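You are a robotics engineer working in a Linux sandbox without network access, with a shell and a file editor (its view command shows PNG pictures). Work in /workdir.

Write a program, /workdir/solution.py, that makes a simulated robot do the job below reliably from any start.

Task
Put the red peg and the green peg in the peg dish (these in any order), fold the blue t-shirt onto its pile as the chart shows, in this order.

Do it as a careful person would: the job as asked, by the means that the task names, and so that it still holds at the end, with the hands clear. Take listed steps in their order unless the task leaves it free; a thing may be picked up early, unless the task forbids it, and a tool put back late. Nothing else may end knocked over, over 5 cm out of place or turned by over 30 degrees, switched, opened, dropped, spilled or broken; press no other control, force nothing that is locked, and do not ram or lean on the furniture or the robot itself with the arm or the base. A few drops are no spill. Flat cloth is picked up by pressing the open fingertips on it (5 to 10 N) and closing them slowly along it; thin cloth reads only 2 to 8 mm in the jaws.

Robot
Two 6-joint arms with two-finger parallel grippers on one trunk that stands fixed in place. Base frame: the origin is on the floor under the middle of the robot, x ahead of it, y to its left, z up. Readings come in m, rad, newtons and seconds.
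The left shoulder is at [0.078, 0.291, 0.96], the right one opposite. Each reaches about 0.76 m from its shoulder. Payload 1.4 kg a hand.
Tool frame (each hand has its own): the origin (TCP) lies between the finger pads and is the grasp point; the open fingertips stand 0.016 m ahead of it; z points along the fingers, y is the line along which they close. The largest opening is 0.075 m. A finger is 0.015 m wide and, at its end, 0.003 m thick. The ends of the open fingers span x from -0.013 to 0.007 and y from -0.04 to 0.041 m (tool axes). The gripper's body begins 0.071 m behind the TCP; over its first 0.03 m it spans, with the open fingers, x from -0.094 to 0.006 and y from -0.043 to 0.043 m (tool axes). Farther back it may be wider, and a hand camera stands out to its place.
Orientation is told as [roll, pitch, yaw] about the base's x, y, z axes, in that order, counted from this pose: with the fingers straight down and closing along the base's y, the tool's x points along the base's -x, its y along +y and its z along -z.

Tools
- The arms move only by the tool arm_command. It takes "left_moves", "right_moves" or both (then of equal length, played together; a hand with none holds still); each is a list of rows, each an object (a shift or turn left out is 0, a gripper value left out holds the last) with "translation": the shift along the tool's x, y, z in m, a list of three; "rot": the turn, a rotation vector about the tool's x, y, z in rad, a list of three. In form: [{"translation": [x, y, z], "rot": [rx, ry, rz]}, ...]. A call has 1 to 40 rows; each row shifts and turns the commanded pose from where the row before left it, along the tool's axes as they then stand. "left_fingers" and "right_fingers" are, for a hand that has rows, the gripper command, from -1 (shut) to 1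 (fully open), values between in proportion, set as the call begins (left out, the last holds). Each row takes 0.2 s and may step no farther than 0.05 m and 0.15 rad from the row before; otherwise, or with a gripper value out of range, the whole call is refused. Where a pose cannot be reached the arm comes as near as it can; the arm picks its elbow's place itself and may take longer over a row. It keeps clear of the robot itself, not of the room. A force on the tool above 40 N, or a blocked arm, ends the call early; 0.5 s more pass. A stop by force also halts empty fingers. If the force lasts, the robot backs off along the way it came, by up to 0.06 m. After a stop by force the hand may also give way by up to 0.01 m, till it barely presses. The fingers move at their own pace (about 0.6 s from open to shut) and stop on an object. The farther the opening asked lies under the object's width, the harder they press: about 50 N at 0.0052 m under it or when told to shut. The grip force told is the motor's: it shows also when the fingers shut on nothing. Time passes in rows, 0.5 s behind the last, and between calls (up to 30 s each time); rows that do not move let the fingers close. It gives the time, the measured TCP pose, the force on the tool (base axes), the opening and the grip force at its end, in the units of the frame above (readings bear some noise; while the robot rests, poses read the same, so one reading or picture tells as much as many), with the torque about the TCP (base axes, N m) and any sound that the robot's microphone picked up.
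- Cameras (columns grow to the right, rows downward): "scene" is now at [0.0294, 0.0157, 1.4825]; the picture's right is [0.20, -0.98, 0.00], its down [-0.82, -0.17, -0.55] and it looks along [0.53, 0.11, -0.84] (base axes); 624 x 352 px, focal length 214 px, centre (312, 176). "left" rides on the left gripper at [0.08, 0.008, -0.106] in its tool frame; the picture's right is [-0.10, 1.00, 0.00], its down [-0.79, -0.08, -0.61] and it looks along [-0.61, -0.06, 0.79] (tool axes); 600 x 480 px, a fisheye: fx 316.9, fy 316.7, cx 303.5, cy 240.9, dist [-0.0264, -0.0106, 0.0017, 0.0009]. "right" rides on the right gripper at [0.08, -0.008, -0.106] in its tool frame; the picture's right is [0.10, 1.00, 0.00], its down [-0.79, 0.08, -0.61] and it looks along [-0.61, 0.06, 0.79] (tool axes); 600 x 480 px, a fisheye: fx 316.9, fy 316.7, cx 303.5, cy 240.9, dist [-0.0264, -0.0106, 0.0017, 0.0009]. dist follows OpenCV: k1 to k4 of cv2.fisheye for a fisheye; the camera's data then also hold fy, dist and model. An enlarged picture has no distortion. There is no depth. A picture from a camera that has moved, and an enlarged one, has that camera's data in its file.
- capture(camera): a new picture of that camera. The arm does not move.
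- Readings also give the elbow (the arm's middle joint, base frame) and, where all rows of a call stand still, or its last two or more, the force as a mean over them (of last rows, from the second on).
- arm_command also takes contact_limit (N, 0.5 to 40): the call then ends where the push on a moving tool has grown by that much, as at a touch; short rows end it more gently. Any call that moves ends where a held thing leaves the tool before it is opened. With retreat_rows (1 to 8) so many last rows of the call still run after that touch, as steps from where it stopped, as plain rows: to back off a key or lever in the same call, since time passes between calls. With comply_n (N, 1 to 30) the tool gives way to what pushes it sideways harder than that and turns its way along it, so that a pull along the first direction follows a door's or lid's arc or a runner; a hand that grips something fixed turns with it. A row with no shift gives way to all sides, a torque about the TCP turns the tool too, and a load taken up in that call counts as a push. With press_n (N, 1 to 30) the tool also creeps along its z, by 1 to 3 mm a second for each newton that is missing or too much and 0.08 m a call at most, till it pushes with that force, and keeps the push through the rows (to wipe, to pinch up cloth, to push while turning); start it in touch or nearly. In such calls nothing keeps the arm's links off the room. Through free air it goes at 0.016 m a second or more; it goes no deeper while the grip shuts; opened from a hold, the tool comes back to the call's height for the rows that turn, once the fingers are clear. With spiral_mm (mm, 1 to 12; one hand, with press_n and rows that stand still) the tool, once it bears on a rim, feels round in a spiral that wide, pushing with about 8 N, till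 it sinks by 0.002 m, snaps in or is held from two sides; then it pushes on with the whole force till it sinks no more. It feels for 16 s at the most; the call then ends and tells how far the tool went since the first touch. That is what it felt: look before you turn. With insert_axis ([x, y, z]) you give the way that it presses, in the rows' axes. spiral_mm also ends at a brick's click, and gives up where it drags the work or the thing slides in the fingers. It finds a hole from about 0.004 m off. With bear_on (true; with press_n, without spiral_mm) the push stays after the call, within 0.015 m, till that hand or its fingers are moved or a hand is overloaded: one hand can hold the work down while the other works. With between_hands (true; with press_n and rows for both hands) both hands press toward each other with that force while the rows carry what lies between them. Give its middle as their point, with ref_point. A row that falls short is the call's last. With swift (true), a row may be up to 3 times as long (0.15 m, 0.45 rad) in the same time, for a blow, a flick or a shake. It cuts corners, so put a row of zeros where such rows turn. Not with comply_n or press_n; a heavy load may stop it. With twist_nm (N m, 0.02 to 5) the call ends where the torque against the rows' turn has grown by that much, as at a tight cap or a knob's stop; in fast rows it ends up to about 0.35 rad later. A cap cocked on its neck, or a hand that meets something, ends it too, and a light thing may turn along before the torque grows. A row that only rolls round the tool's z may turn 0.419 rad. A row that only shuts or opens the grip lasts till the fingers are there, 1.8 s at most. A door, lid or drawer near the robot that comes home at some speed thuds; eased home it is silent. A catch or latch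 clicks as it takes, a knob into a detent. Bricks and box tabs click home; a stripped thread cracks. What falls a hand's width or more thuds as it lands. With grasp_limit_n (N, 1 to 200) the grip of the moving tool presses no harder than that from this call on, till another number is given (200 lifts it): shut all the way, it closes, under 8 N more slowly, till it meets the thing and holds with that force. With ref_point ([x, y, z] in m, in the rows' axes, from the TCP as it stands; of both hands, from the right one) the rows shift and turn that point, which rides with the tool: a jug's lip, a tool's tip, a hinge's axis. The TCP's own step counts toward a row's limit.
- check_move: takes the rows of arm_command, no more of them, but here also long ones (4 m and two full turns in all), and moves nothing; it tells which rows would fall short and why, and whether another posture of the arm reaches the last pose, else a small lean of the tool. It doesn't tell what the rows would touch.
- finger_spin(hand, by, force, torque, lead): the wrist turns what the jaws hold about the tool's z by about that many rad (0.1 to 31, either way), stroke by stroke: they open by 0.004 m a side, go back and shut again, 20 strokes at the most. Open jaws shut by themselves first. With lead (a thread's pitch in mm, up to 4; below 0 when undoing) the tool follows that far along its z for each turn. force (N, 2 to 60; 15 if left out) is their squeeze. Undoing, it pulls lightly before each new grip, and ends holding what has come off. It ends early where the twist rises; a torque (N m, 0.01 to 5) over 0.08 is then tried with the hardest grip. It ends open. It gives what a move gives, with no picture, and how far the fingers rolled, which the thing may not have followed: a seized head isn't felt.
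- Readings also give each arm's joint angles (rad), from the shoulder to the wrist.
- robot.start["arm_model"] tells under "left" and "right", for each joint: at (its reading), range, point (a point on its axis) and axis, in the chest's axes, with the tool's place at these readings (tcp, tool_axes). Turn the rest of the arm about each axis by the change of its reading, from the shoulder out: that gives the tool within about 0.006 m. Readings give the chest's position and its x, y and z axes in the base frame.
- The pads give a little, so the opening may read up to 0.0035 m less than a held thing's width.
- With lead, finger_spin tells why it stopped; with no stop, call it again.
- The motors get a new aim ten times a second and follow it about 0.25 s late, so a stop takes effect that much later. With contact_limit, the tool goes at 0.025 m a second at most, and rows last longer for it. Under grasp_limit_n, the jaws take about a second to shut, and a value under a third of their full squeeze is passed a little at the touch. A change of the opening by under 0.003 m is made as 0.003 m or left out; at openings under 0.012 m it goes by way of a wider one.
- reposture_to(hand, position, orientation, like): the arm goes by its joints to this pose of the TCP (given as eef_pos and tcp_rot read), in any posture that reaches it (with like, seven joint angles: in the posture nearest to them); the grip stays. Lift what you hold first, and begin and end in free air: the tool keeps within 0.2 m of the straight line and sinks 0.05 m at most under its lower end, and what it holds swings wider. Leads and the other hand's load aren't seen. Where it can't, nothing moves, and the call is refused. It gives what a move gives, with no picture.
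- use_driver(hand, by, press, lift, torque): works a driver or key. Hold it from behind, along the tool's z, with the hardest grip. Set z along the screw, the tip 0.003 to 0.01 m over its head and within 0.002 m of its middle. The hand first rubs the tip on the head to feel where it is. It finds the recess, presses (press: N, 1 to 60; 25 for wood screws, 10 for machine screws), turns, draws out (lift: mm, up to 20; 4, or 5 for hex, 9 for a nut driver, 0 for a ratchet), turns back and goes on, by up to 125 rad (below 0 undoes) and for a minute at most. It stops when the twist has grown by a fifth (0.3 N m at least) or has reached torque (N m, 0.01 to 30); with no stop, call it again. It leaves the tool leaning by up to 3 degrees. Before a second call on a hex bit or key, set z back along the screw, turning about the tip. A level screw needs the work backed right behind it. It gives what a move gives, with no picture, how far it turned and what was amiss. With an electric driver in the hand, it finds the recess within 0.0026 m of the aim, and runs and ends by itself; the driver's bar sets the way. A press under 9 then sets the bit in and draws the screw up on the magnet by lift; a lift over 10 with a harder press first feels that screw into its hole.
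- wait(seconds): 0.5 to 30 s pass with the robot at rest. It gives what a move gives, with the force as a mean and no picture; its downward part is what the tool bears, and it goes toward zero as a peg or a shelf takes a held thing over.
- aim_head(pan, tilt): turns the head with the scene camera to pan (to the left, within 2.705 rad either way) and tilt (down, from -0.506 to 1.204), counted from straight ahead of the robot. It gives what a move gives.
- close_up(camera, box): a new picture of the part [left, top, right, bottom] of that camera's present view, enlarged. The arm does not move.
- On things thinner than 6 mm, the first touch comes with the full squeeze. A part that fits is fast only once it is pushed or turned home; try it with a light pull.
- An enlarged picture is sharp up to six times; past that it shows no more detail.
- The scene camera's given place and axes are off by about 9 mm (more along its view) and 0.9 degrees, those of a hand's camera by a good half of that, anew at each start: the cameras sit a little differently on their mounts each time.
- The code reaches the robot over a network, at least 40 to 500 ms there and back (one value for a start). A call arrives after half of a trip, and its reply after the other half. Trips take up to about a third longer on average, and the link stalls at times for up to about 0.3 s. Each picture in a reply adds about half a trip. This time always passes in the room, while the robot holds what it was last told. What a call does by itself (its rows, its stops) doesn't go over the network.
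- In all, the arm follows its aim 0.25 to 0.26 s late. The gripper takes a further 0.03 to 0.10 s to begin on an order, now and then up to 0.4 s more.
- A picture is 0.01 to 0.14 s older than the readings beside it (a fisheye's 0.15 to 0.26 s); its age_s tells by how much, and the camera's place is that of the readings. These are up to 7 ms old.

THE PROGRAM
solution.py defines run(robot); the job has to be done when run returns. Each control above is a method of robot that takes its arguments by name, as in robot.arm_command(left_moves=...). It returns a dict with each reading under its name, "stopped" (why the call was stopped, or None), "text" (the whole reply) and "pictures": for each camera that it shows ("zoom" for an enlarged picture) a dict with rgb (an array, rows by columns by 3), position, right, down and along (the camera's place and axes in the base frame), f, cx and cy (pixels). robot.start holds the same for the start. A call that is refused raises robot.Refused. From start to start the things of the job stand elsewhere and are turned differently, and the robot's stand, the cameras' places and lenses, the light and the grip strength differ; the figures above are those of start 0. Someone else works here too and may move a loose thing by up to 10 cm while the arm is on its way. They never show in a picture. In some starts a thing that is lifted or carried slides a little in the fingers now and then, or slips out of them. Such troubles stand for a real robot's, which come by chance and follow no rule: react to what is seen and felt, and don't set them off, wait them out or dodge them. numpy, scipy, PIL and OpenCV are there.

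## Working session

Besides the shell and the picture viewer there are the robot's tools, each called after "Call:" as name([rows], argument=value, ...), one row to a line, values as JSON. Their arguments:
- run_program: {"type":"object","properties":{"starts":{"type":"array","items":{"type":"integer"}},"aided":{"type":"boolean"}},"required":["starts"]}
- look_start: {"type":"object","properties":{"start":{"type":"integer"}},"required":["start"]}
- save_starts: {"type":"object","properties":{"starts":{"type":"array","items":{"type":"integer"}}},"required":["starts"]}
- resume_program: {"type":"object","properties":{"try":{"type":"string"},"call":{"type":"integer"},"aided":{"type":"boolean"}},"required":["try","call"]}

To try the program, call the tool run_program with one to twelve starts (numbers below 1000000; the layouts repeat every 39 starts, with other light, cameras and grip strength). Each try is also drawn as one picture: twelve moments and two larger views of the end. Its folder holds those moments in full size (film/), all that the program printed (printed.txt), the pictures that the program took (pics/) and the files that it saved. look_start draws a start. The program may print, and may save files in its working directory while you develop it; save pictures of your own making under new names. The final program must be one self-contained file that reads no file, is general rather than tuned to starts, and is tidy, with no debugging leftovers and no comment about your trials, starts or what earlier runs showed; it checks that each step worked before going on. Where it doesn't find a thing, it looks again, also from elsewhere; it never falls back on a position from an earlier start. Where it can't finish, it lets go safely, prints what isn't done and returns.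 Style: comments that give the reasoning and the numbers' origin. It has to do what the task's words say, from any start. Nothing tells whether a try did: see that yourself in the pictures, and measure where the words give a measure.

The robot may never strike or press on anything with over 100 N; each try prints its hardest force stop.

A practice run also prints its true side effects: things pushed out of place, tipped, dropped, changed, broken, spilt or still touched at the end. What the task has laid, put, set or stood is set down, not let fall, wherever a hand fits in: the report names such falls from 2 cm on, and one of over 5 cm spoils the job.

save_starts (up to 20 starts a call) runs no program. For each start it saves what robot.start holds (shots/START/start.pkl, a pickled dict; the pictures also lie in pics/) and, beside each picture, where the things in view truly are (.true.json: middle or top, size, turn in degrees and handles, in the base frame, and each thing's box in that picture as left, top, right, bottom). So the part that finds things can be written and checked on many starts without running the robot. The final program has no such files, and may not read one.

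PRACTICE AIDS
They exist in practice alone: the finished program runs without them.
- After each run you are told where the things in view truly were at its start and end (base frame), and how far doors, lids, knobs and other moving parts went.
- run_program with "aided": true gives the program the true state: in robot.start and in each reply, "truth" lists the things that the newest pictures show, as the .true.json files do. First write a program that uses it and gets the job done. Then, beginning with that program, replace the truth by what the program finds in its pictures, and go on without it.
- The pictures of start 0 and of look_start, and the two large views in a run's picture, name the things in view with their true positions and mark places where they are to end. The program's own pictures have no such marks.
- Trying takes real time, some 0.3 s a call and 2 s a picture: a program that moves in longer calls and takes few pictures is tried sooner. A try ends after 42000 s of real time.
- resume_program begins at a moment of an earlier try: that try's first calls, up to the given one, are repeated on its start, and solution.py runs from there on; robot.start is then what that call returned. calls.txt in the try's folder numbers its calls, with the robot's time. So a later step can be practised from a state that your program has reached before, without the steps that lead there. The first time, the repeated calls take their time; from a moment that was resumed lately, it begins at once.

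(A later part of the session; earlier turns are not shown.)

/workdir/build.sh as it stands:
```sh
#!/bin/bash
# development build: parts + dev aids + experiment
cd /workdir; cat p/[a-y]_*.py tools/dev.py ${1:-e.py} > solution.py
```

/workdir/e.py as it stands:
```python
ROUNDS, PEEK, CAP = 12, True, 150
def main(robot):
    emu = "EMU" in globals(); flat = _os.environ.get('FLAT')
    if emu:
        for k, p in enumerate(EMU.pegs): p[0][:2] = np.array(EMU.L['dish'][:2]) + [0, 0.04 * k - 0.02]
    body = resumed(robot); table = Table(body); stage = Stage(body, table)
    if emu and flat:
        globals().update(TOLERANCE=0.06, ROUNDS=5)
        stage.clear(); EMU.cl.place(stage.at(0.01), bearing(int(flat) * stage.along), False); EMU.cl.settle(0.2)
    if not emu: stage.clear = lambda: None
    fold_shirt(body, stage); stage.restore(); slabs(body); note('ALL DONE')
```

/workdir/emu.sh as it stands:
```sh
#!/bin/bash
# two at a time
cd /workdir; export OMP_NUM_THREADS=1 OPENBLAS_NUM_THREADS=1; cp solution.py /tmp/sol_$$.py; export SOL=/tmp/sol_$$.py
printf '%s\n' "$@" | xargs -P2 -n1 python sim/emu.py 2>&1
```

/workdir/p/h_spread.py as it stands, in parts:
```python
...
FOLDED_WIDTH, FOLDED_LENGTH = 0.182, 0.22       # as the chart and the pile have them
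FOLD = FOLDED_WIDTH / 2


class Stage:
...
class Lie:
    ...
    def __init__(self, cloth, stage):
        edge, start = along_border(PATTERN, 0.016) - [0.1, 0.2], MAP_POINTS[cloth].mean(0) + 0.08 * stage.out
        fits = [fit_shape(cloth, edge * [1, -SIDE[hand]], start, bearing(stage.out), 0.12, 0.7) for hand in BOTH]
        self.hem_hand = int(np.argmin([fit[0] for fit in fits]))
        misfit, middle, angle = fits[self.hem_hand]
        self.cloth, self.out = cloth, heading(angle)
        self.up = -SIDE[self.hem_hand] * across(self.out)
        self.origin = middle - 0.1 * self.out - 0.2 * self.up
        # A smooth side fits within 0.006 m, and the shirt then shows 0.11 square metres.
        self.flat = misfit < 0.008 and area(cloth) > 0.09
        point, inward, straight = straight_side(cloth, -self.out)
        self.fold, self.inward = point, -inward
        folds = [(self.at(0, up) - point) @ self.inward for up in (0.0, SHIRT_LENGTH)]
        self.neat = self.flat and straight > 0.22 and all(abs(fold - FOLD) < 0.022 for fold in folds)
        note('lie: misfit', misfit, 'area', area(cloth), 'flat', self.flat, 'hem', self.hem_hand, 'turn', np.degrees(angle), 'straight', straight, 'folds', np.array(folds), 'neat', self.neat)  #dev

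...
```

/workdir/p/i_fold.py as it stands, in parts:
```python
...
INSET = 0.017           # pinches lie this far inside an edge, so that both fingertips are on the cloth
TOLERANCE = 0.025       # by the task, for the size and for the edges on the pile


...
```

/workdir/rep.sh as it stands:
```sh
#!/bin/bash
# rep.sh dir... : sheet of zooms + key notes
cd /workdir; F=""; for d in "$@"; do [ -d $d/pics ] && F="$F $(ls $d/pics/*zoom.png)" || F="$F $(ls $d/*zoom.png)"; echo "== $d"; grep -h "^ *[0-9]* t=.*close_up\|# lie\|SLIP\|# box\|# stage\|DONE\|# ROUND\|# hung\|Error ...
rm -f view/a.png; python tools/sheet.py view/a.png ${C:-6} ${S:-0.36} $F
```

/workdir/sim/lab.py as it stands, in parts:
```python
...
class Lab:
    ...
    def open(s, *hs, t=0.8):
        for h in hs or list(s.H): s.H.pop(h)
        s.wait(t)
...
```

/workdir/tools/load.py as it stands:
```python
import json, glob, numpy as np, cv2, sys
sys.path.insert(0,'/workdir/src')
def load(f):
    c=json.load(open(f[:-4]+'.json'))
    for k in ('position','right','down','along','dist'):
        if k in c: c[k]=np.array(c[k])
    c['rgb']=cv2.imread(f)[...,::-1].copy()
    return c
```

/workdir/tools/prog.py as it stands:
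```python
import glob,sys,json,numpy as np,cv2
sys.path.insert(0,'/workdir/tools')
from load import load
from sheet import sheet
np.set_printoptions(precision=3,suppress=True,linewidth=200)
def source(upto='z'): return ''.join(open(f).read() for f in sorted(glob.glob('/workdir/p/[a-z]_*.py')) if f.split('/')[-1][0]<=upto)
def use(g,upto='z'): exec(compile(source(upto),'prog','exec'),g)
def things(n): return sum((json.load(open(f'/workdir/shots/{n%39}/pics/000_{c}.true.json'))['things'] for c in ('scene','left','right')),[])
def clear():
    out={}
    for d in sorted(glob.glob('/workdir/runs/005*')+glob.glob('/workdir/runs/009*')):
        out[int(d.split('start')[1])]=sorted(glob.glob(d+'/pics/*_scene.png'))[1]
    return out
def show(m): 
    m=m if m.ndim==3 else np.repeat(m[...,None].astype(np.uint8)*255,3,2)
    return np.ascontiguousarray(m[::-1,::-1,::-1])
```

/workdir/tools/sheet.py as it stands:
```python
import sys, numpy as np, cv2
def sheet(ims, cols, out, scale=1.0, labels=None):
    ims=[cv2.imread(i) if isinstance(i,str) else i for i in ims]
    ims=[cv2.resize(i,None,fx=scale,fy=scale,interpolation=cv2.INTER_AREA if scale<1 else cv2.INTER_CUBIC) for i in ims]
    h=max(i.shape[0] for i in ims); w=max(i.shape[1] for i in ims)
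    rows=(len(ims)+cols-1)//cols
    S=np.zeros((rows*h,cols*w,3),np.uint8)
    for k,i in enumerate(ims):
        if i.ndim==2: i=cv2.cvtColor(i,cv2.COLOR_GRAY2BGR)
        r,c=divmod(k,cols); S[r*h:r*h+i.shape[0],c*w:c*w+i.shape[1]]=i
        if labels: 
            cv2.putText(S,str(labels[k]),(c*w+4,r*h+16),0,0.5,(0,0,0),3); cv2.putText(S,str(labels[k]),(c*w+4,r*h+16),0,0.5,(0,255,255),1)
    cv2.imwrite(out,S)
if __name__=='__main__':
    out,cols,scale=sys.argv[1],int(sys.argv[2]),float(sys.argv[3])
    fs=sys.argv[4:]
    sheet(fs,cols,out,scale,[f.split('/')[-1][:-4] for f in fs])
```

View /workdir/view/a.png

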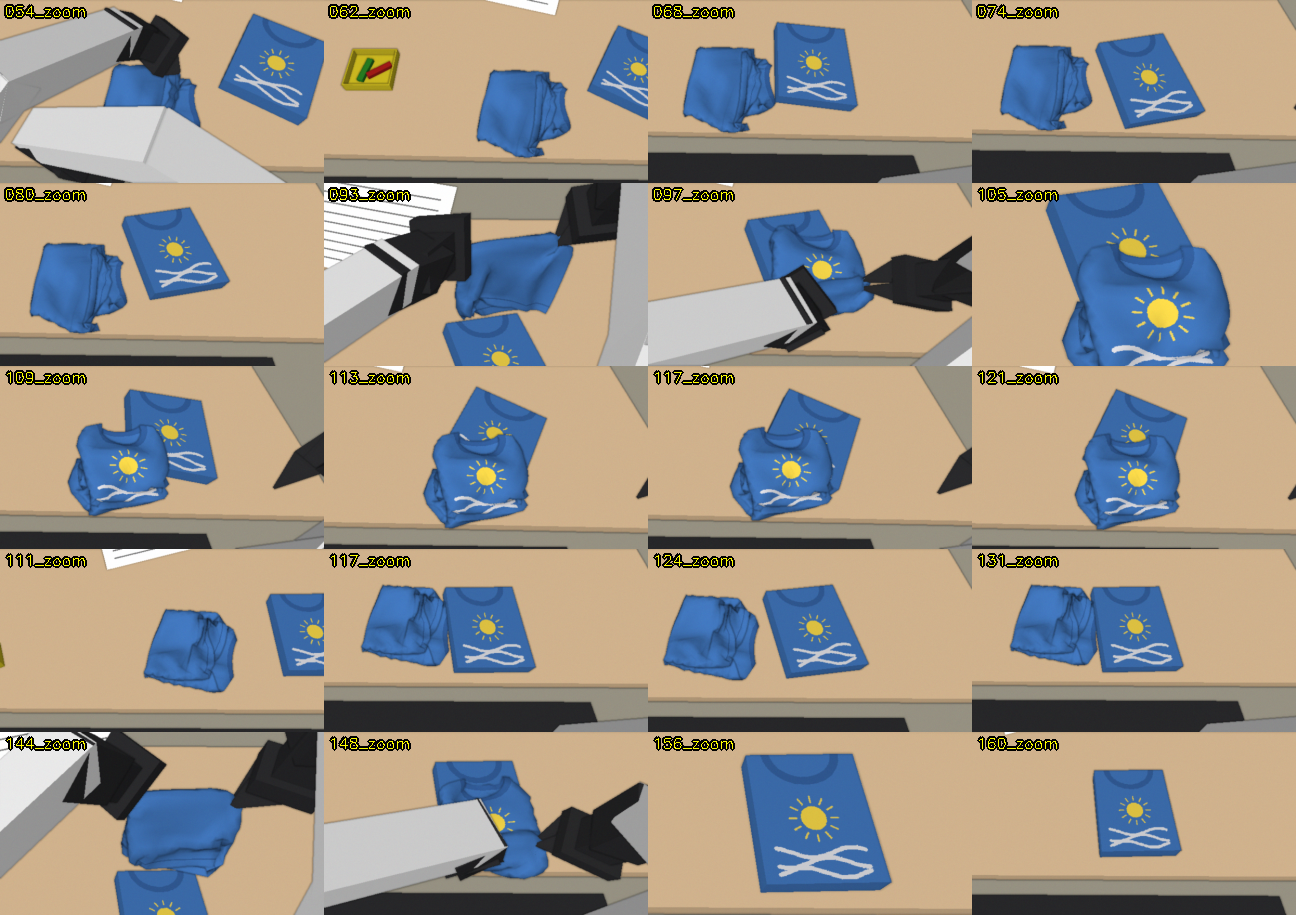

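```bash
cd /workdir && sed -n '255,345p' /tmp/emu/19/log.txt | grep -v "lag mm\|mount\|capture" | cut -c1-260
```

```text
   # pile [ 0.432 -0.366] 10.2744 misfit 0.0139
   # transit fault -0.0
 80 t=89.1 cpu 0.1 real 0 arm_command left_moves=13 left_fingers=0.07 right_moves=13 right_fingers=0.07 swift=True
      l p=[ 0.321 -0.275  0.836] F=[-0.0, 0.2, -1.1] w=0.04
      r p=[ 0.362 -0.476  0.83 ] F=[0.0, 1.1, -3.6] w=0.04
   # shift [-0.004  0.036] misfit 0.157
   # hover 0 [ 0.322 -0.288] closing 10.2744 tilt 0.7167
   # shift [0.013 0.01 ] misfit 0.0171
   # hover 1 [ 0.357 -0.478] closing 10.2744 tilt 0.0
   # transit fault 0.0
 83 t=91.8 cpu 0.2 real 0 arm_command left_moves=7 left_fingers=0.07 right_moves=7 right_fingers=0.07 swift=True
      l p=[0.281 0.008 0.829] F=[1.1, 1.9, -0.9] w=0.04
      r p=[ 0.47  -0.027  0.832] F=[-1.0, -0.6, -1.0] w=0.04
   # shift [0.006 0.002] misfit 0.0389
   # hover 0 [0.288 0.008] closing 100.5793 tilt 0.45
   # shift [0.002 0.   ] misfit 0.0196
   # hover 1 [ 0.458 -0.026] closing 53.9241 tilt 0.0
   # press fault 0.0146
 86 t=94.7 cpu 0.1 real 0 arm_command left_moves=8 right_moves=8
      l p=[0.281 0.013 0.758] F=[1.1, 1.3, 4.5] w=0.04
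      r p=[ 0.457 -0.032  0.753] F=[-0.2, 2.9, 4.0] w=0.04
 87 t=95.8 cpu 0.0 real 0 arm_command left_moves=2 right_moves=2
      l p=[0.28  0.012 0.758] F=[1.2, 2.7, 7.0] w=0.04
      r p=[ 0.455 -0.033  0.753] F=[-1.0, 0.1, 5.7] w=0.04
 88 t=97.1 cpu 0.0 real 1 arm_command left_moves=3 left_fingers=-1.0 right_moves=3 right_fingers=-1.0
      l p=[0.28  0.012 0.758] F=[-3.0, 2.0, 3.8] w=0.0104
      r p=[ 0.455 -0.033  0.753] F=[-1.1, -2.7, 8.1] w=0.0108
   # fold reads 0.0104 0.0108
   # lead fault 0.0086
 91 t=102.8 cpu 0.0 real 5 arm_command left_moves=22 right_moves=22
      l p=[ 0.515 -0.204  1.029] F=[-2.6, -1.6, 0.9] w=0.0104
      r p=[ 0.574 -0.402  1.025] F=[-0.2, -0.6, -2.0] w=0.0108
 92 t=None cpu 0.0 real 0 close_up camera=scene box=[292, 67, 512, 191]
   # TRUE package hung {'own_corners': [[0.49, -0.244, 0.893], [0.494, -0.411, 0.892], [0.531, -0.367, 0.947], [0.571, -0.323, 0.904]], 'neck': [0.591, -0.339, 0.844], 'lies_open': None, 'top_z': np.float64(1.045), 'size': None, 'centre': [0.546, -0.311, 0.961
   # lead fault 0.0024
 95 t=107.6 cpu 0.1 real 4 arm_command left_moves=16 right_moves=16
      l p=[ 0.31  -0.251  0.819] F=[-2.7, -0.7, 4.2] w=0.0104
      r p=[ 0.358 -0.452  0.807] F=[-1.2, 0.7, -2.1] w=0.0108
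 96 t=None cpu 0.0 real 0 close_up camera=scene box=[307, 137, 527, 261]
   # TRUE package laid {'own_corners': [[0.379, -0.276, 0.783], [0.399, -0.433, 0.783], [0.425, -0.396, 0.787], [0.427, -0.361, 0.792]], 'neck': [0.509, -0.374, 0.806], 'lies_open': None, 'top_z': np.float64(0.829), 'size': None, 'centre': [0.377, -0.35, 0.798
 99 t=109.8 cpu 0.0 real 1 arm_command left_moves=3 left_fingers=0.07 right_moves=3 right_fingers=0.07
      l p=[ 0.31  -0.245  0.815] F=[-1.0, -0.1, 1.0] w=0.04
      r p=[ 0.361 -0.458  0.807] F=[0.7, 0.6, 0.6] w=0.04
   # lead fault 0.0005
100 t=110.9 cpu 0.0 real 1 arm_command left_moves=2 right_moves=2
      l p=[ 0.3   -0.246  0.863] F=[0.3, 1.9, -0.2] w=0.04
      r p=[ 0.349 -0.458  0.855] F=[-0.5, 0.7, 0.4] w=0.04
   # transit fault -0.0
103 t=114.6 cpu 0.0 real 0 arm_command left_moves=12 right_moves=12 swift=True
      l p=[0.164 0.476 1.04 ] F=[1.8, -0.6, 1.1] w=0.04
      r p=[ 0.161 -0.469  1.036] F=[0.7, 0.7, 2.4] w=0.04
104 t=None cpu 0.0 real 0 close_up camera=scene box=[366, 156, 459, 239]
   # TRUE ON PILE {'own_corners': [[0.355, -0.254, 0.785], [0.363, -0.419, 0.783], [0.351, -0.379, 0.798], [0.363, -0.356, 0.805]], 'neck': [0.435, -0.353, 0.815], 'lies_open': None, 'top_z': np.float64(0.833), 'size': None, 'centre': [0.317, -0.338, 0.786], '
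   # pile was [ 0.432 -0.366] 10.2744
   # push pile side 3 slant -0.125 way 0.1266 turn -21.766 expect [ 0.415 -0.492] hand 1 opening 0.075 short None
   # transit fault -0.0
105 t=117.6 cpu 0.1 real 0 arm_command right_moves=10 right_fingers=1.0 swift=True
      r p=[ 0.455 -0.236  0.859] F=[-1.0, 2.6, 1.5] w=0.075
   # lead fault 0.0007
106 t=122.5 cpu 0.0 real 0 arm_command right_moves=21
      r p=[ 0.477 -0.389  0.859] F=[-0.5, 1.8, -0.8] w=0.075
   # transit fault -0.0
107 t=125.0 cpu 0.0 real 0 arm_command right_moves=9 swift=True
```

```bash
cd /workdir && python - <<'E'
s=open('p/h_spread.py').read()
s=s.replace("abs(fold - FOLD) < 0.022 for","abs(fold - FOLD) < TOLERANCE for").replace("FOLD = FOLDED_WIDTH / 2\n","FOLD = FOLDED_WIDTH / 2\nTOLERANCE = 0.025                               # by the task, for the size and for the edges on the pile\n")
open('p/h_spread.py','w').write(s)
s=open('p/i_fold.py').read()
s=s.replace("TOLERANCE = 0.025       # by the task, for the size and for the edges on the pile\n","")
open('p/i_fold.py','w').write(s)
s=open('e.py').read()
s=s.replace("    if not emu: stage.clear = lambda: None\n","    if not emu: stage.clear = lambda: None; globals().update(TOLERANCE=0.05, ROUNDS=4, CAP=100)\n")
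open('e.py','w').write(s)
E
./build.sh && FLAT=-1 TB=300 EMU="dict(kc=30,Lb=.009,yld=4)" ./emu.sh 19; grep -c . solution.py
```

```text
19 t=150 awake 41 calls 122 real 43 [(42.9, 'arms meet'), (134.7, 'out of reach')] pegs [20, 20] 
1367
```

Call:
resume_program(try="012_start19", call=115, aided=true)

```text
start 19: the program ran to its end; ended at 258 s after 82 calls; force stops 0; side effects: none; picture: runs/023_start19/film.png
truly, at the start (base frame, m): peg middle [0.386, 0.204, 0.748], turned 125.0 degrees; peg dish top [0.48, 0.33, 0.744], turned -90.0 degrees; peg middle [0.357, -0.207, 0.748], turned -14.0 degrees; blue t-shirt middle [0.456, 0.001, 0.766], its own corners (two of the hem, then the upper outer ends) [[0.471, -0.011, 0.741], [0.458, 0.055, 0.741], [0.45, 0.096, 0.745], [0.494, -0.09, 0.741]], the middle of its top edge [0.495, 0.11, 0.741], 24% lying open; folded blue t-shirt middle [0.475, -0.41, 0.771], turned -120.0 degrees; folded blue t-shirt middle [0.479, -0.418, 0.75], turned -122.0 degrees; peg dish middle [0.48, 0.33, 0.755], turned -90.0 degrees
truly, at the end (base frame, m): peg middle [0.481, 0.352, 0.752], turned -178.0 degrees; peg dish top [0.48, 0.33, 0.744], turned -90.0 degrees; peg middle [0.471, 0.309, 0.752], turned 3.0 degrees; blue t-shirt middle [0.31, -0.018, 0.751], its own corners (two of the hem, then the upper outer ends) [[0.345, 0.211, 0.742], [0.292, 0.17, 0.753], [0.263, -0.16, 0.752], [0.499, -0.052, 0.743]], the middle of its top edge [0.298, -0.204, 0.742], 53% lying open; folded blue t-shirt middle [0.475, -0.41, 0.771], turned -120.0 degrees; folded blue t-shirt middle [0.479, -0.418, 0.75], turned -122.0 degrees
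```

```bash
cd /workdir; C=4 S=0.52 ./rep.sh runs/023_start19; tail -12 runs/023_start19/log.txt | cut -c1-200
```

```text
== runs/023_start19
  5|  6|  7|stage [0.38 0.  ] -0.0 cost 0.0243|  8|lie: misfit 0.0051 area 0.1127 flat True hem 0 turn -7.0187 straight 0.362 folds [0.114 0.096] neat True|hung 0.366 median 0.262 low quarter 0.25 sun 52 spread 0.3614| 18| 20| 26|lie: misfit 0.0083 area 0.1185 flat False hem 0 turn -5.0134 straight 0.404 folds [0.129 0.105] neat False|ROUND [np.int64(0), np.int64(1)] area 0.1185|hung 0.426 median 0.31 low quarter 0.278 sun 0 spread 0.3428| 37| 45|lie: misfit 0.0049 area 0.1014 flat True hem 0 turn 1.0027 straight 0.316 folds [0.058 0.097] neat True|hung 0.342 median 0.242 low quarter 0.238 sun 66 spread 0.3588| 56| 58| 64|lie: misfit 0.0094 area 0.115 flat False hem 0 turn -5.0134 straight 0.384 folds [0.129 0.09 ] neat False|ROUND [np.int64(0), np.int64(1)] area 0.115|hung 0.434 median 0.32 low quarter 0.27 sun 0 spread 0.3599| 75|    raise Trouble('the shirt could not be spread out')|<run_path>.Trouble: the shirt could not be spread out|

  File "solution.py", line 1618, in run
    try: main(Spy(robot))
         ~~~~^^^^^^^^^^^^
  File "solution.py", line 1644, in main
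    fold_shirt(body, stage); stage.restore(); slabs(body); note('ALL DONE')
    ~~~~~~~~~~^^^^^^^^^^^^^
  File "solution.py", line 1580, in fold_shirt
    lie = spread_out(body, stage)
  File "solution.py", line 1459, in spread_out
    raise Trouble('the shirt could not be spread out')
<run_path>.Trouble: the shirt could not be spread out
```

View /workdir/view/a.png

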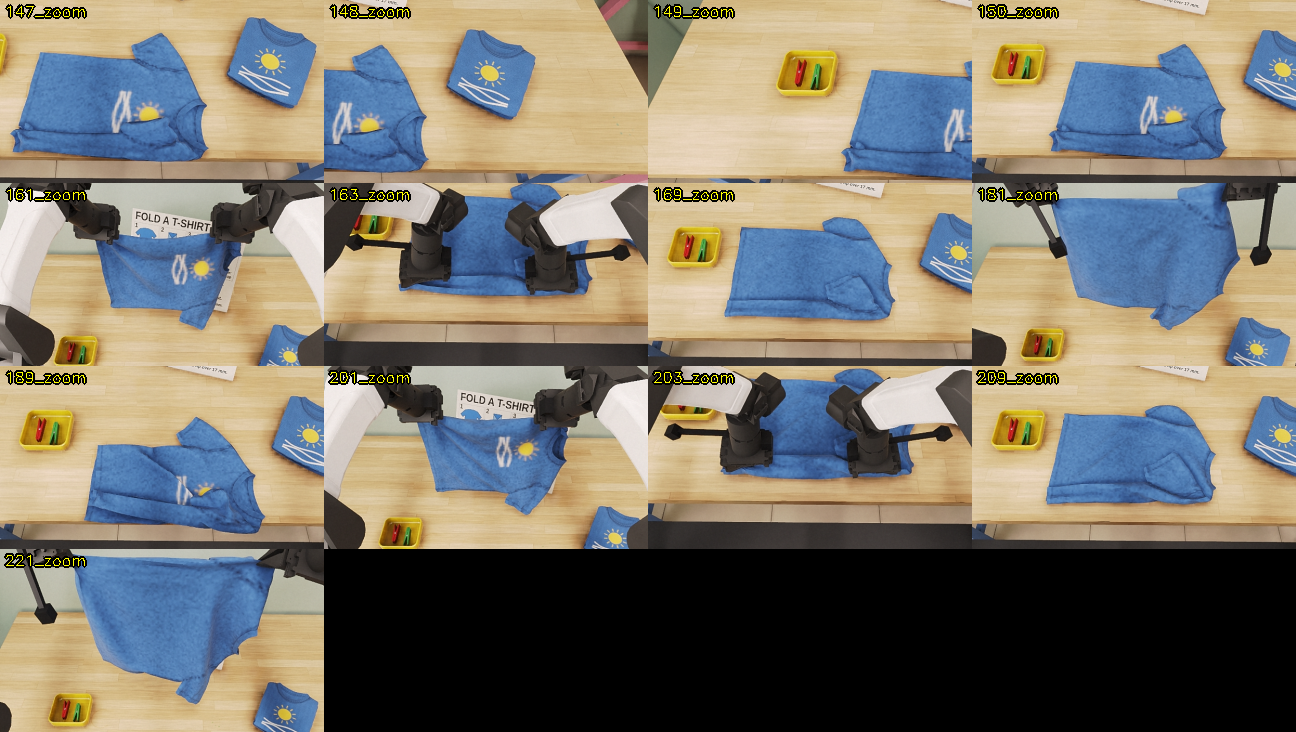

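```bash
cd /workdir && d=runs/023_start19/pics; rm -f view/a.png; python tools/sheet.py view/a.png 2 1.05 $d/150_zoom.png $d/161_zoom.png $d/163_zoom.png $d/169_zoom.png $d/189_zoom.png $d/209_zoom.png; sed -n '/# lie/,/^ 26 /p' runs/023_start19/log.txt | head -90 | grep -v "capture\|mount" | cut -c1-330
```

```text
   # lie: misfit 0.0051 area 0.1127 flat True hem 0 turn -7.0187 straight 0.362 folds [0.114 0.096] neat True
   # transit fault -0.0
  9 t=175.0 cpu 0.3 real 6 arm_command left_moves=10 left_fingers=0.07 right_moves=10 right_fingers=0.07 swift=True
      l p=[0.476 0.163 0.83 ] F=[-6.3, 1.9, -0.2] w=0.04
      r p=[ 0.419 -0.189  0.829] F=[-2.9, -1.9, -0.1] w=0.04
   # lag mm [5. 3. 6.] [-6.  2.  7.] mrad [ 12.   1.  23. -14.   0.  -8.] [ -8.  22.  -5. -23.   6. -16.]
   # shift [-0.014  0.   ] misfit 0.0236
   # hover 0 [0.467 0.163] closing -7.0187 tilt 0.0
   # shift [0.    0.008] misfit 0.0133
   # hover 1 [ 0.423 -0.193] closing 172.9813 tilt 0.0
   # press fault 0.001
 12 t=177.8 cpu 0.1 real 23 arm_command left_moves=6 right_moves=6
      l p=[0.459 0.167 0.759] F=[0.2, 1.0, 6.7] w=0.04
      r p=[ 0.42  -0.182  0.757] F=[0.3, -0.2, 5.8] w=0.04
   # lag mm [23.  2. 25.] [10.  3. 20.] mrad [ 16.  40.  43. -24. -28.   7.] [ -9.  46.  14. -26. -25.  -2.]
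 13 t=179.2 cpu 0.0 real 48 arm_command left_moves=3 left_fingers=-1.0 right_moves=3 right_fingers=-1.0
      l p=[0.458 0.167 0.759] F=[-0.7, -0.3, 7.8] w=0.0037
      r p=[ 0.419 -0.182  0.756] F=[-0.1, -0.6, 6.9] w=0.0037
   # lag mm [23.  3. 25.] [ 8.  3. 20.] mrad [ 15.  40.  41. -23. -30.   7.] [ -9.  46.  13. -28. -23.  -2.]
   # lead fault 0.0011
 16 t=182.2 cpu 0.0 real 104 arm_command left_moves=7 right_moves=7 swift=True
      l p=[0.632 0.209 1.11 ] F=[-6.1, 1.0, -3.4] w=0.0037
      r p=[ 0.627 -0.159  1.105] F=[5.0, 2.4, 3.5] w=0.0037
   # lag mm [-1.  1. 10.] [-6.  5.  6.] mrad [  0. -43. 120. -74.  -7.  -9.] [-13.  -9.  51. -52.  -6.  -7.]
   # hung 0.366 median 0.262 low quarter 0.25 sun 52 spread 0.3614
 18 t=None cpu 0.0 real 13 close_up camera=scene box=[150, 16, 458, 190]
   # TRUE hung {'own_corners': [[0.662, 0.205, 1.082], [0.617, 0.214, 0.838], [0.585, -0.119, 0.761], [0.676, -0.11, 1.006]], 'neck': [0.662, -0.178, 0.993], 'lies_open': 0.16, 'top_z': 1.115, 'size': None, 'centre': [0.627, -0.007, 0.973], 'yaw': None} tips [0.643 0.207 1.098] [ 0.638 -0.154  1.094]
   # lead fault 0.0006
 19 t=185.6 cpu 0.1 real 87 arm_command left_moves=9 right_moves=9 swift=True
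      l p=[0.299 0.201 0.781] F=[-0.3, 0.1, 1.6] w=0.0033
      r p=[ 0.29  -0.156  0.778] F=[0.9, -0.3, 1.6] w=0.0037
   # lag mm [16.  0. 11.] [7. 2. 8.] mrad [ 24.  24.  37. -28. -14.   5.] [  1.  32.   1.  -3. -12.  11.]
 20 t=None cpu 0.0 real 7 close_up camera=scene box=[194, 154, 414, 278]
   # TRUE laid {'own_corners': [[0.316, 0.215, 0.752], [0.546, 0.214, 0.744], [0.56, -0.111, 0.741], [0.396, -0.13, 0.749]], 'neck': [0.381, -0.204, 0.742], 'lies_open': 0.76, 'top_z': 0.776, 'size': None, 'centre': [0.407, -0.01, 0.746], 'yaw': None} tips [0.296 0.204 0.765] [ 0.287 -0.159  0.762]
 21 t=187.3 cpu 0.0 real 39 arm_command left_moves=3 left_fingers=0.07 right_moves=3 right_fingers=0.07
      l p=[0.295 0.203 0.778] F=[-1.4, 0.9, 1.2] w=0.0396
      r p=[ 0.288 -0.156  0.778] F=[-0.1, 0.7, 2.0] w=0.0396
   # lag mm [11.  2.  9.] [5. 2. 9.] mrad [ 20.  16.  29. -27. -14.   5.] [ -3.  31.   1.  -6. -13.   3.]
   # lead fault 0.0005
 22 t=188.4 cpu 0.0 real 22 arm_command left_moves=2 right_moves=2
      l p=[0.3   0.202 0.833] F=[-1.7, 1.7, -1.0] w=0.0396
      r p=[ 0.289 -0.153  0.832] F=[1.3, -0.4, -1.7] w=0.0396
   # lag mm [1. 2. 0.] [-3.  0. -1.] mrad [ 7. -6.  7. -7. -1. -2.] [-9.  4. -9.  4. -3. -2.]
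   # transit fault -0.0
 25 t=191.8 cpu 0.0 real 8 arm_command left_moves=9 right_moves=9 swift=True
      l p=[0.16  0.472 1.044] F=[1.0, 2.0, 1.4] w=0.0396
      r p=[ 0.157 -0.467  1.042] F=[-0.2, 0.1, -0.2] w=0.0396
   # lag mm [0. 4. 4.] [-3.  1.  1.] mrad [ 8.  2. 13.  5. -1.  3.] [ 8. 13. -4. -4.  2. 17.]
 26 t=None cpu 0.0 real 2 close_up camera=scene box=[186, 130, 436, 266]
   # lie: misfit 0.0083 area 0.1185 flat False hem 0 turn -5.0134 straight 0.404 folds [0.129 0.105] neat False
   # ROUND [np.int64(0), np.int64(1)] area 0.1185
   # transit fault -0.0
 27 t=194.7 cpu 0.2 real 9 arm_command left_moves=8 left_fingers=0.07 right_moves=8 right_fingers=0.07 swift=True
      l p=[0.548 0.192 0.832] F=[-7.6, 0.9, 0.7] w=0.0396
      r p=[ 0.557 -0.13   0.835] F=[-8.5, -1.4, -1.3] w=0.0396
   # lag mm [5. 2. 9.] [-6. 12. 11.] mrad [ 8. 16.  5.  4.  8.  4.] [-25.  52. -58.  17.  -1.  -0.]
   # shift [-0.011  0.002] misfit 0.013
   # hover 0 [0.552 0.192] closing 122.1429 tilt 0.075
   # shift [-0.01   0.008] misfit 0.0096
   # hover 1 [ 0.568 -0.146] closing 97.6627 tilt 0.225
   # press fault 0.0012
 30 t=197.9 cpu 0.1 real 42 arm_command left_moves=8 right_moves=8
      l p=[0.543 0.196 0.758] F=[-4.0, 0.0, 5.8] w=0.0392
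      r p=[ 0.548 -0.133  0.758] F=[-3.2, -1.7, 5.7] w=0.0396
   # lag mm [17. -4. 30.] [16. 12. 33.] mrad [  3.  36.  56. -35.  12.  -4.] [-13.  63.   8.   8.  -1.  -5.]
 31 t=199.7 cpu 0.0 real 61 arm_command left_moves=3 left_fingers=-1.0 right_moves=3 right_fingers=-1.0
      l p=[0.54  0.197 0.758] F=[-3.1, -0.5, 5.3] w=0.0033
      r p=[ 0.548 -0.131  0.757] F=[0.5, 0.7, 7.9] w=0.0037
   # lag mm [15. -2. 30.] [16. 15. 32.] mrad [  4.  38.  52. -41.   8.  -4.] [-14.  61.  10.   9.   8.  -4.]
   # lead fault 0.0008
 34 t=202.8 cpu 0.0 real 71 arm_command left_moves=7 right_moves=7 swift=True
      l p=[0.519 0.17  1.238] F=[0.2, -0.8, -0.2] w=0.0033
      r p=[ 0.514 -0.155  1.236] F=[-1.9, -0.2, -5.4] w=0.0037
   # lag mm [ 1.  2. -0.] [-5. 11. -3.] mrad [   5. -141.  284. -164.    0.   -7.] [-21. -16.  30. -31.  10.  -9.]
   # lead fault 0.0009
```

View /workdir/view/a.png

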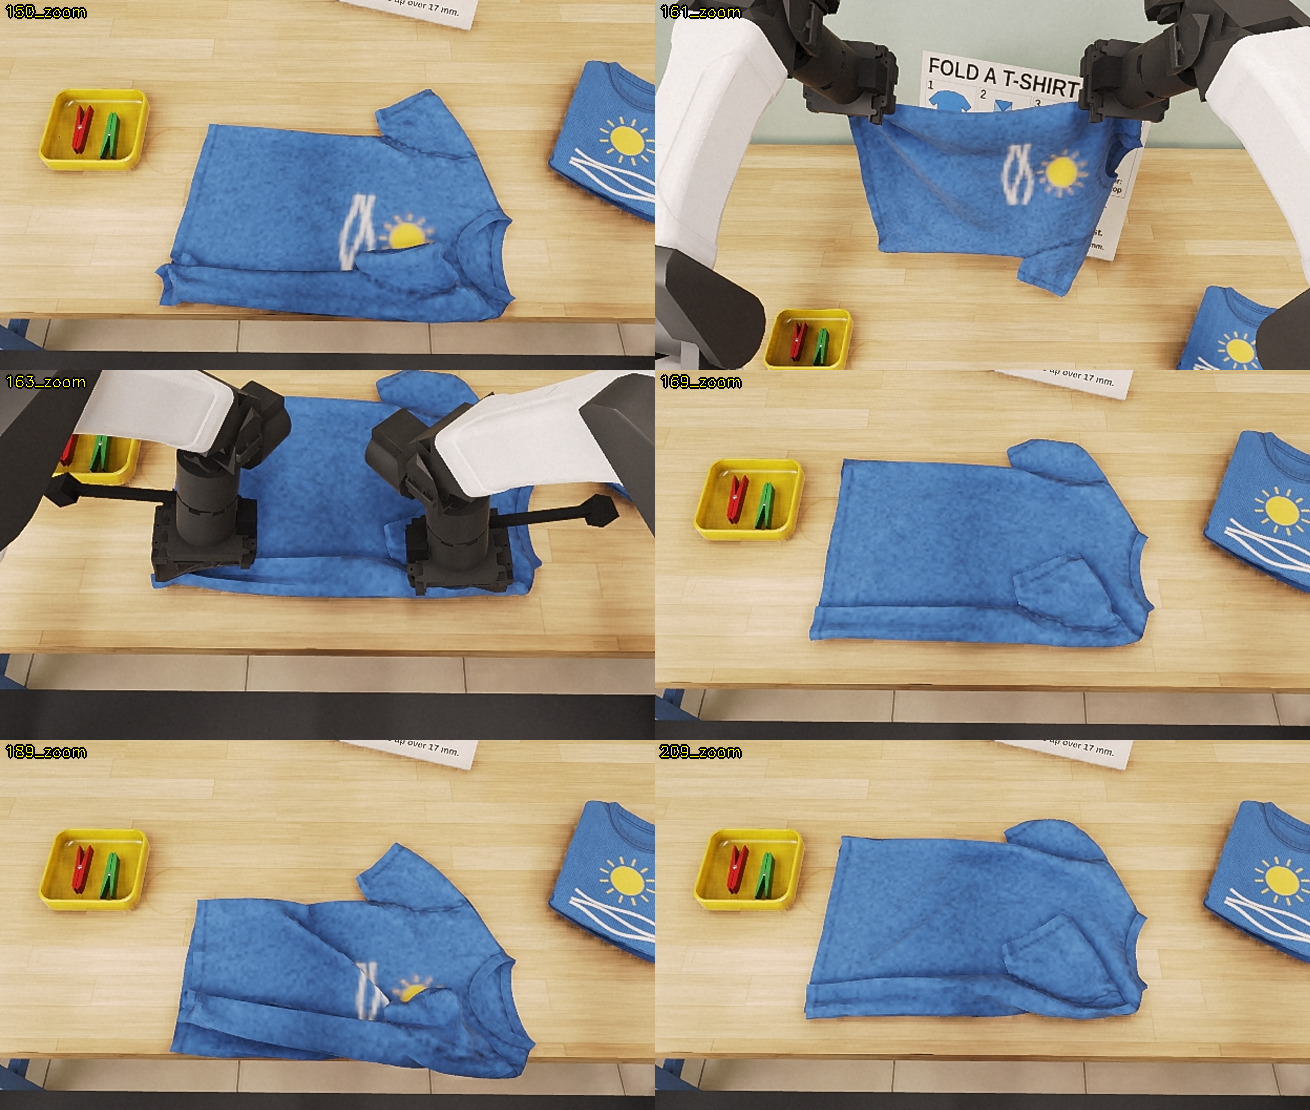

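```bash
cd /workdir && grep -o "real [0-9]*" runs/023_start19/log.txt | awk '{s+=$2} END {print s/60}'; grep "TRUE" runs/023_start19/log.txt | cut -c1-330; grep -n "# hover\|# shift" runs/023_start19/log.txt; cat /tmp/t.py | head -30
```

```text
26.25
   # TRUE seen {'own_corners': [[0.491, 0.173, 0.742], [0.277, 0.215, 0.749], [0.31, -0.132, 0.745], [0.551, -0.153, 0.744]], 'neck': [0.301, -0.215, 0.742], 'lies_open': 0.74, 'top_z': 0.769, 'size': None, 'centre': [0.348, -0.023, 0.745], 'yaw': None} tips [0.163 0.474 1.024] [ 0.162 -0.474  1.022]
   # TRUE hung {'own_corners': [[0.662, 0.205, 1.082], [0.617, 0.214, 0.838], [0.585, -0.119, 0.761], [0.676, -0.11, 1.006]], 'neck': [0.662, -0.178, 0.993], 'lies_open': 0.16, 'top_z': 1.115, 'size': None, 'centre': [0.627, -0.007, 0.973], 'yaw': None} tips [0.643 0.207 1.098] [ 0.638 -0.154  1.094]
   # TRUE laid {'own_corners': [[0.316, 0.215, 0.752], [0.546, 0.214, 0.744], [0.56, -0.111, 0.741], [0.396, -0.13, 0.749]], 'neck': [0.381, -0.204, 0.742], 'lies_open': 0.76, 'top_z': 0.776, 'size': None, 'centre': [0.407, -0.01, 0.746], 'yaw': None} tips [0.296 0.204 0.765] [ 0.287 -0.159  0.762]
   # TRUE seen {'own_corners': [[0.319, 0.214, 0.747], [0.546, 0.214, 0.744], [0.56, -0.111, 0.741], [0.397, -0.13, 0.749]], 'neck': [0.383, -0.204, 0.742], 'lies_open': 0.78, 'top_z': 0.763, 'size': None, 'centre': [0.407, -0.01, 0.745], 'yaw': None} tips [0.162 0.475 1.029] [ 0.159 -0.47   1.027]
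   # TRUE hung {'own_corners': [[0.55, 0.187, 0.923], [0.543, 0.184, 1.228], [0.556, -0.165, 1.236], [0.508, -0.109, 0.816]], 'neck': [0.504, -0.218, 1.05], 'lies_open': 0.14, 'top_z': 1.262, 'size': None, 'centre': [0.526, -0.03, 1.062], 'yaw': None} tips [0.535 0.179 1.222] [ 0.528 -0.164  1.225]
   # TRUE seen {'own_corners': [[0.424, 0.183, 0.742], [0.3, 0.183, 0.759], [0.298, -0.153, 0.745], [0.52, -0.101, 0.741]], 'neck': [0.297, -0.229, 0.742], 'lies_open': 0.68, 'top_z': 0.773, 'size': None, 'centre': [0.321, -0.033, 0.747], 'yaw': None} tips [0.163 0.474 1.03 ] [ 0.165 -0.474  1.029]
   # TRUE hung {'own_corners': [[0.648, 0.216, 1.085], [0.601, 0.212, 0.85], [0.557, -0.115, 0.772], [0.667, -0.103, 0.991]], 'neck': [0.62, -0.192, 1.004], 'lies_open': 0.2, 'top_z': 1.112, 'size': None, 'centre': [0.615, -0.006, 0.975], 'yaw': None} tips [0.636 0.206 1.098] [ 0.629 -0.152  1.094]
   # TRUE laid {'own_corners': [[0.296, 0.222, 0.753], [0.521, 0.217, 0.742], [0.544, -0.101, 0.741], [0.407, -0.112, 0.752]], 'neck': [0.366, -0.195, 0.742], 'lies_open': 0.74, 'top_z': 0.781, 'size': None, 'centre': [0.398, -0.004, 0.747], 'yaw': None} tips [0.288 0.203 0.763] [ 0.283 -0.151  0.764]
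   # TRUE seen {'own_corners': [[0.299, 0.224, 0.747], [0.521, 0.217, 0.742], [0.544, -0.101, 0.741], [0.408, -0.112, 0.751]], 'neck': [0.369, -0.196, 0.742], 'lies_open': 0.75, 'top_z': 0.771, 'size': None, 'centre': [0.398, -0.004, 0.746], 'yaw': None} tips [0.163 0.472 1.024] [ 0.16  -0.469  1.025]
   # TRUE hung {'own_corners': [[0.532, 0.187, 0.955], [0.523, 0.181, 1.223], [0.538, -0.163, 1.202], [0.461, -0.101, 0.841]], 'neck': [0.494, -0.181, 1.054], 'lies_open': 0.17, 'top_z': 1.245, 'size': None, 'centre': [0.51, -0.026, 1.078], 'yaw': None} tips [0.527 0.185 1.229] [ 0.522 -0.175  1.229]
23:   # shift [-0.014  0.   ] misfit 0.0236
24:   # hover 0 [0.467 0.163] closing -7.0187 tilt 0.0
27:   # shift [0.    0.008] misfit 0.0133
28:   # hover 1 [ 0.423 -0.193] closing 172.9813 tilt 0.0
83:   # shift [-0.011  0.002] misfit 0.013
84:   # hover 0 [0.552 0.192] closing 122.1429 tilt 0.075
87:   # shift [-0.01   0.008] misfit 0.0096
88:   # hover 1 [ 0.568 -0.146] closing 97.6627 tilt 0.225
151:   # shift [-0.013  0.   ] misfit 0.0131
152:   # hover 0 [0.402 0.166] closing 1.0027 tilt 0.0
155:   # shift [-0.008  0.006] misfit 0.0144
156:   # hover 1 [ 0.408 -0.189] closing -178.9973 tilt 0.0
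214:   # shift [-0.014  0.002] misfit 0.0099
215:   # hover 0 [0.536 0.198] closing 103.7079 tilt 0.0
218:   # shift [-0.018  0.001] misfit 0.0167
219:   # hover 1 [ 0.558 -0.132] closing 0.0 tilt 0.0
import sys,glob,time; sys.path.insert(0,'/workdir/tools')
import prog,numpy as np,cv2
from load import load
G=globals(); prog.use(G,'d'); exec(open('/tmp/fit.py').read())
F=[f'runs/012_start{n}/pics/{k:03d}_zoom.png' for n,k in ((2,78),(2,125),(5,92),(13,102),(15,102),(19,120),(19,136),(20,74),(20,92),(20,120))]
F+=sorted(glob.glob('runs/016_start19/pics/*zoom.png'))[-3:]+sorted(glob.glob('runs/017_start19/pics/*zoom.png'))[:6]+sorted(glob.glob('runs/021_start19/pics/*zoom.png'))[:5]
ims=[]
for f in F:
    v=View(load(f)); ps=parts(cloth_map(v,TABLE+0.003),0.004); m=ps[0]; t=time.time(); l=Lie(m,heading(0.0)); t=time.time()-t
    im=v.rgb[...,::-1].copy(); P=v.pixels(at_height(l.at(*PATTERN.T),TABLE+0.003)); cv2.polylines(im,[np.round(P).astype(np.int32)],False,(0,0,255),2)
    im=cv2.resize(im[:,70:554],(220,160),interpolation=cv2.INTER_AREA); cv2.putText(im,f'{f[5:8]}:{f[-12:-9]} {l.misfit*1000:.1f} A{area(m):.3f}',(2,12),0,0.45,(0,0,0),1); ims.append(im)
print(t); ims+=[ims[0]*0]*(-len(ims)%6); cv2.imwrite('view/a.png',np.vstack([np.hstack(ims[k:k+6]) for k in range(0,len(ims),6)]))
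```

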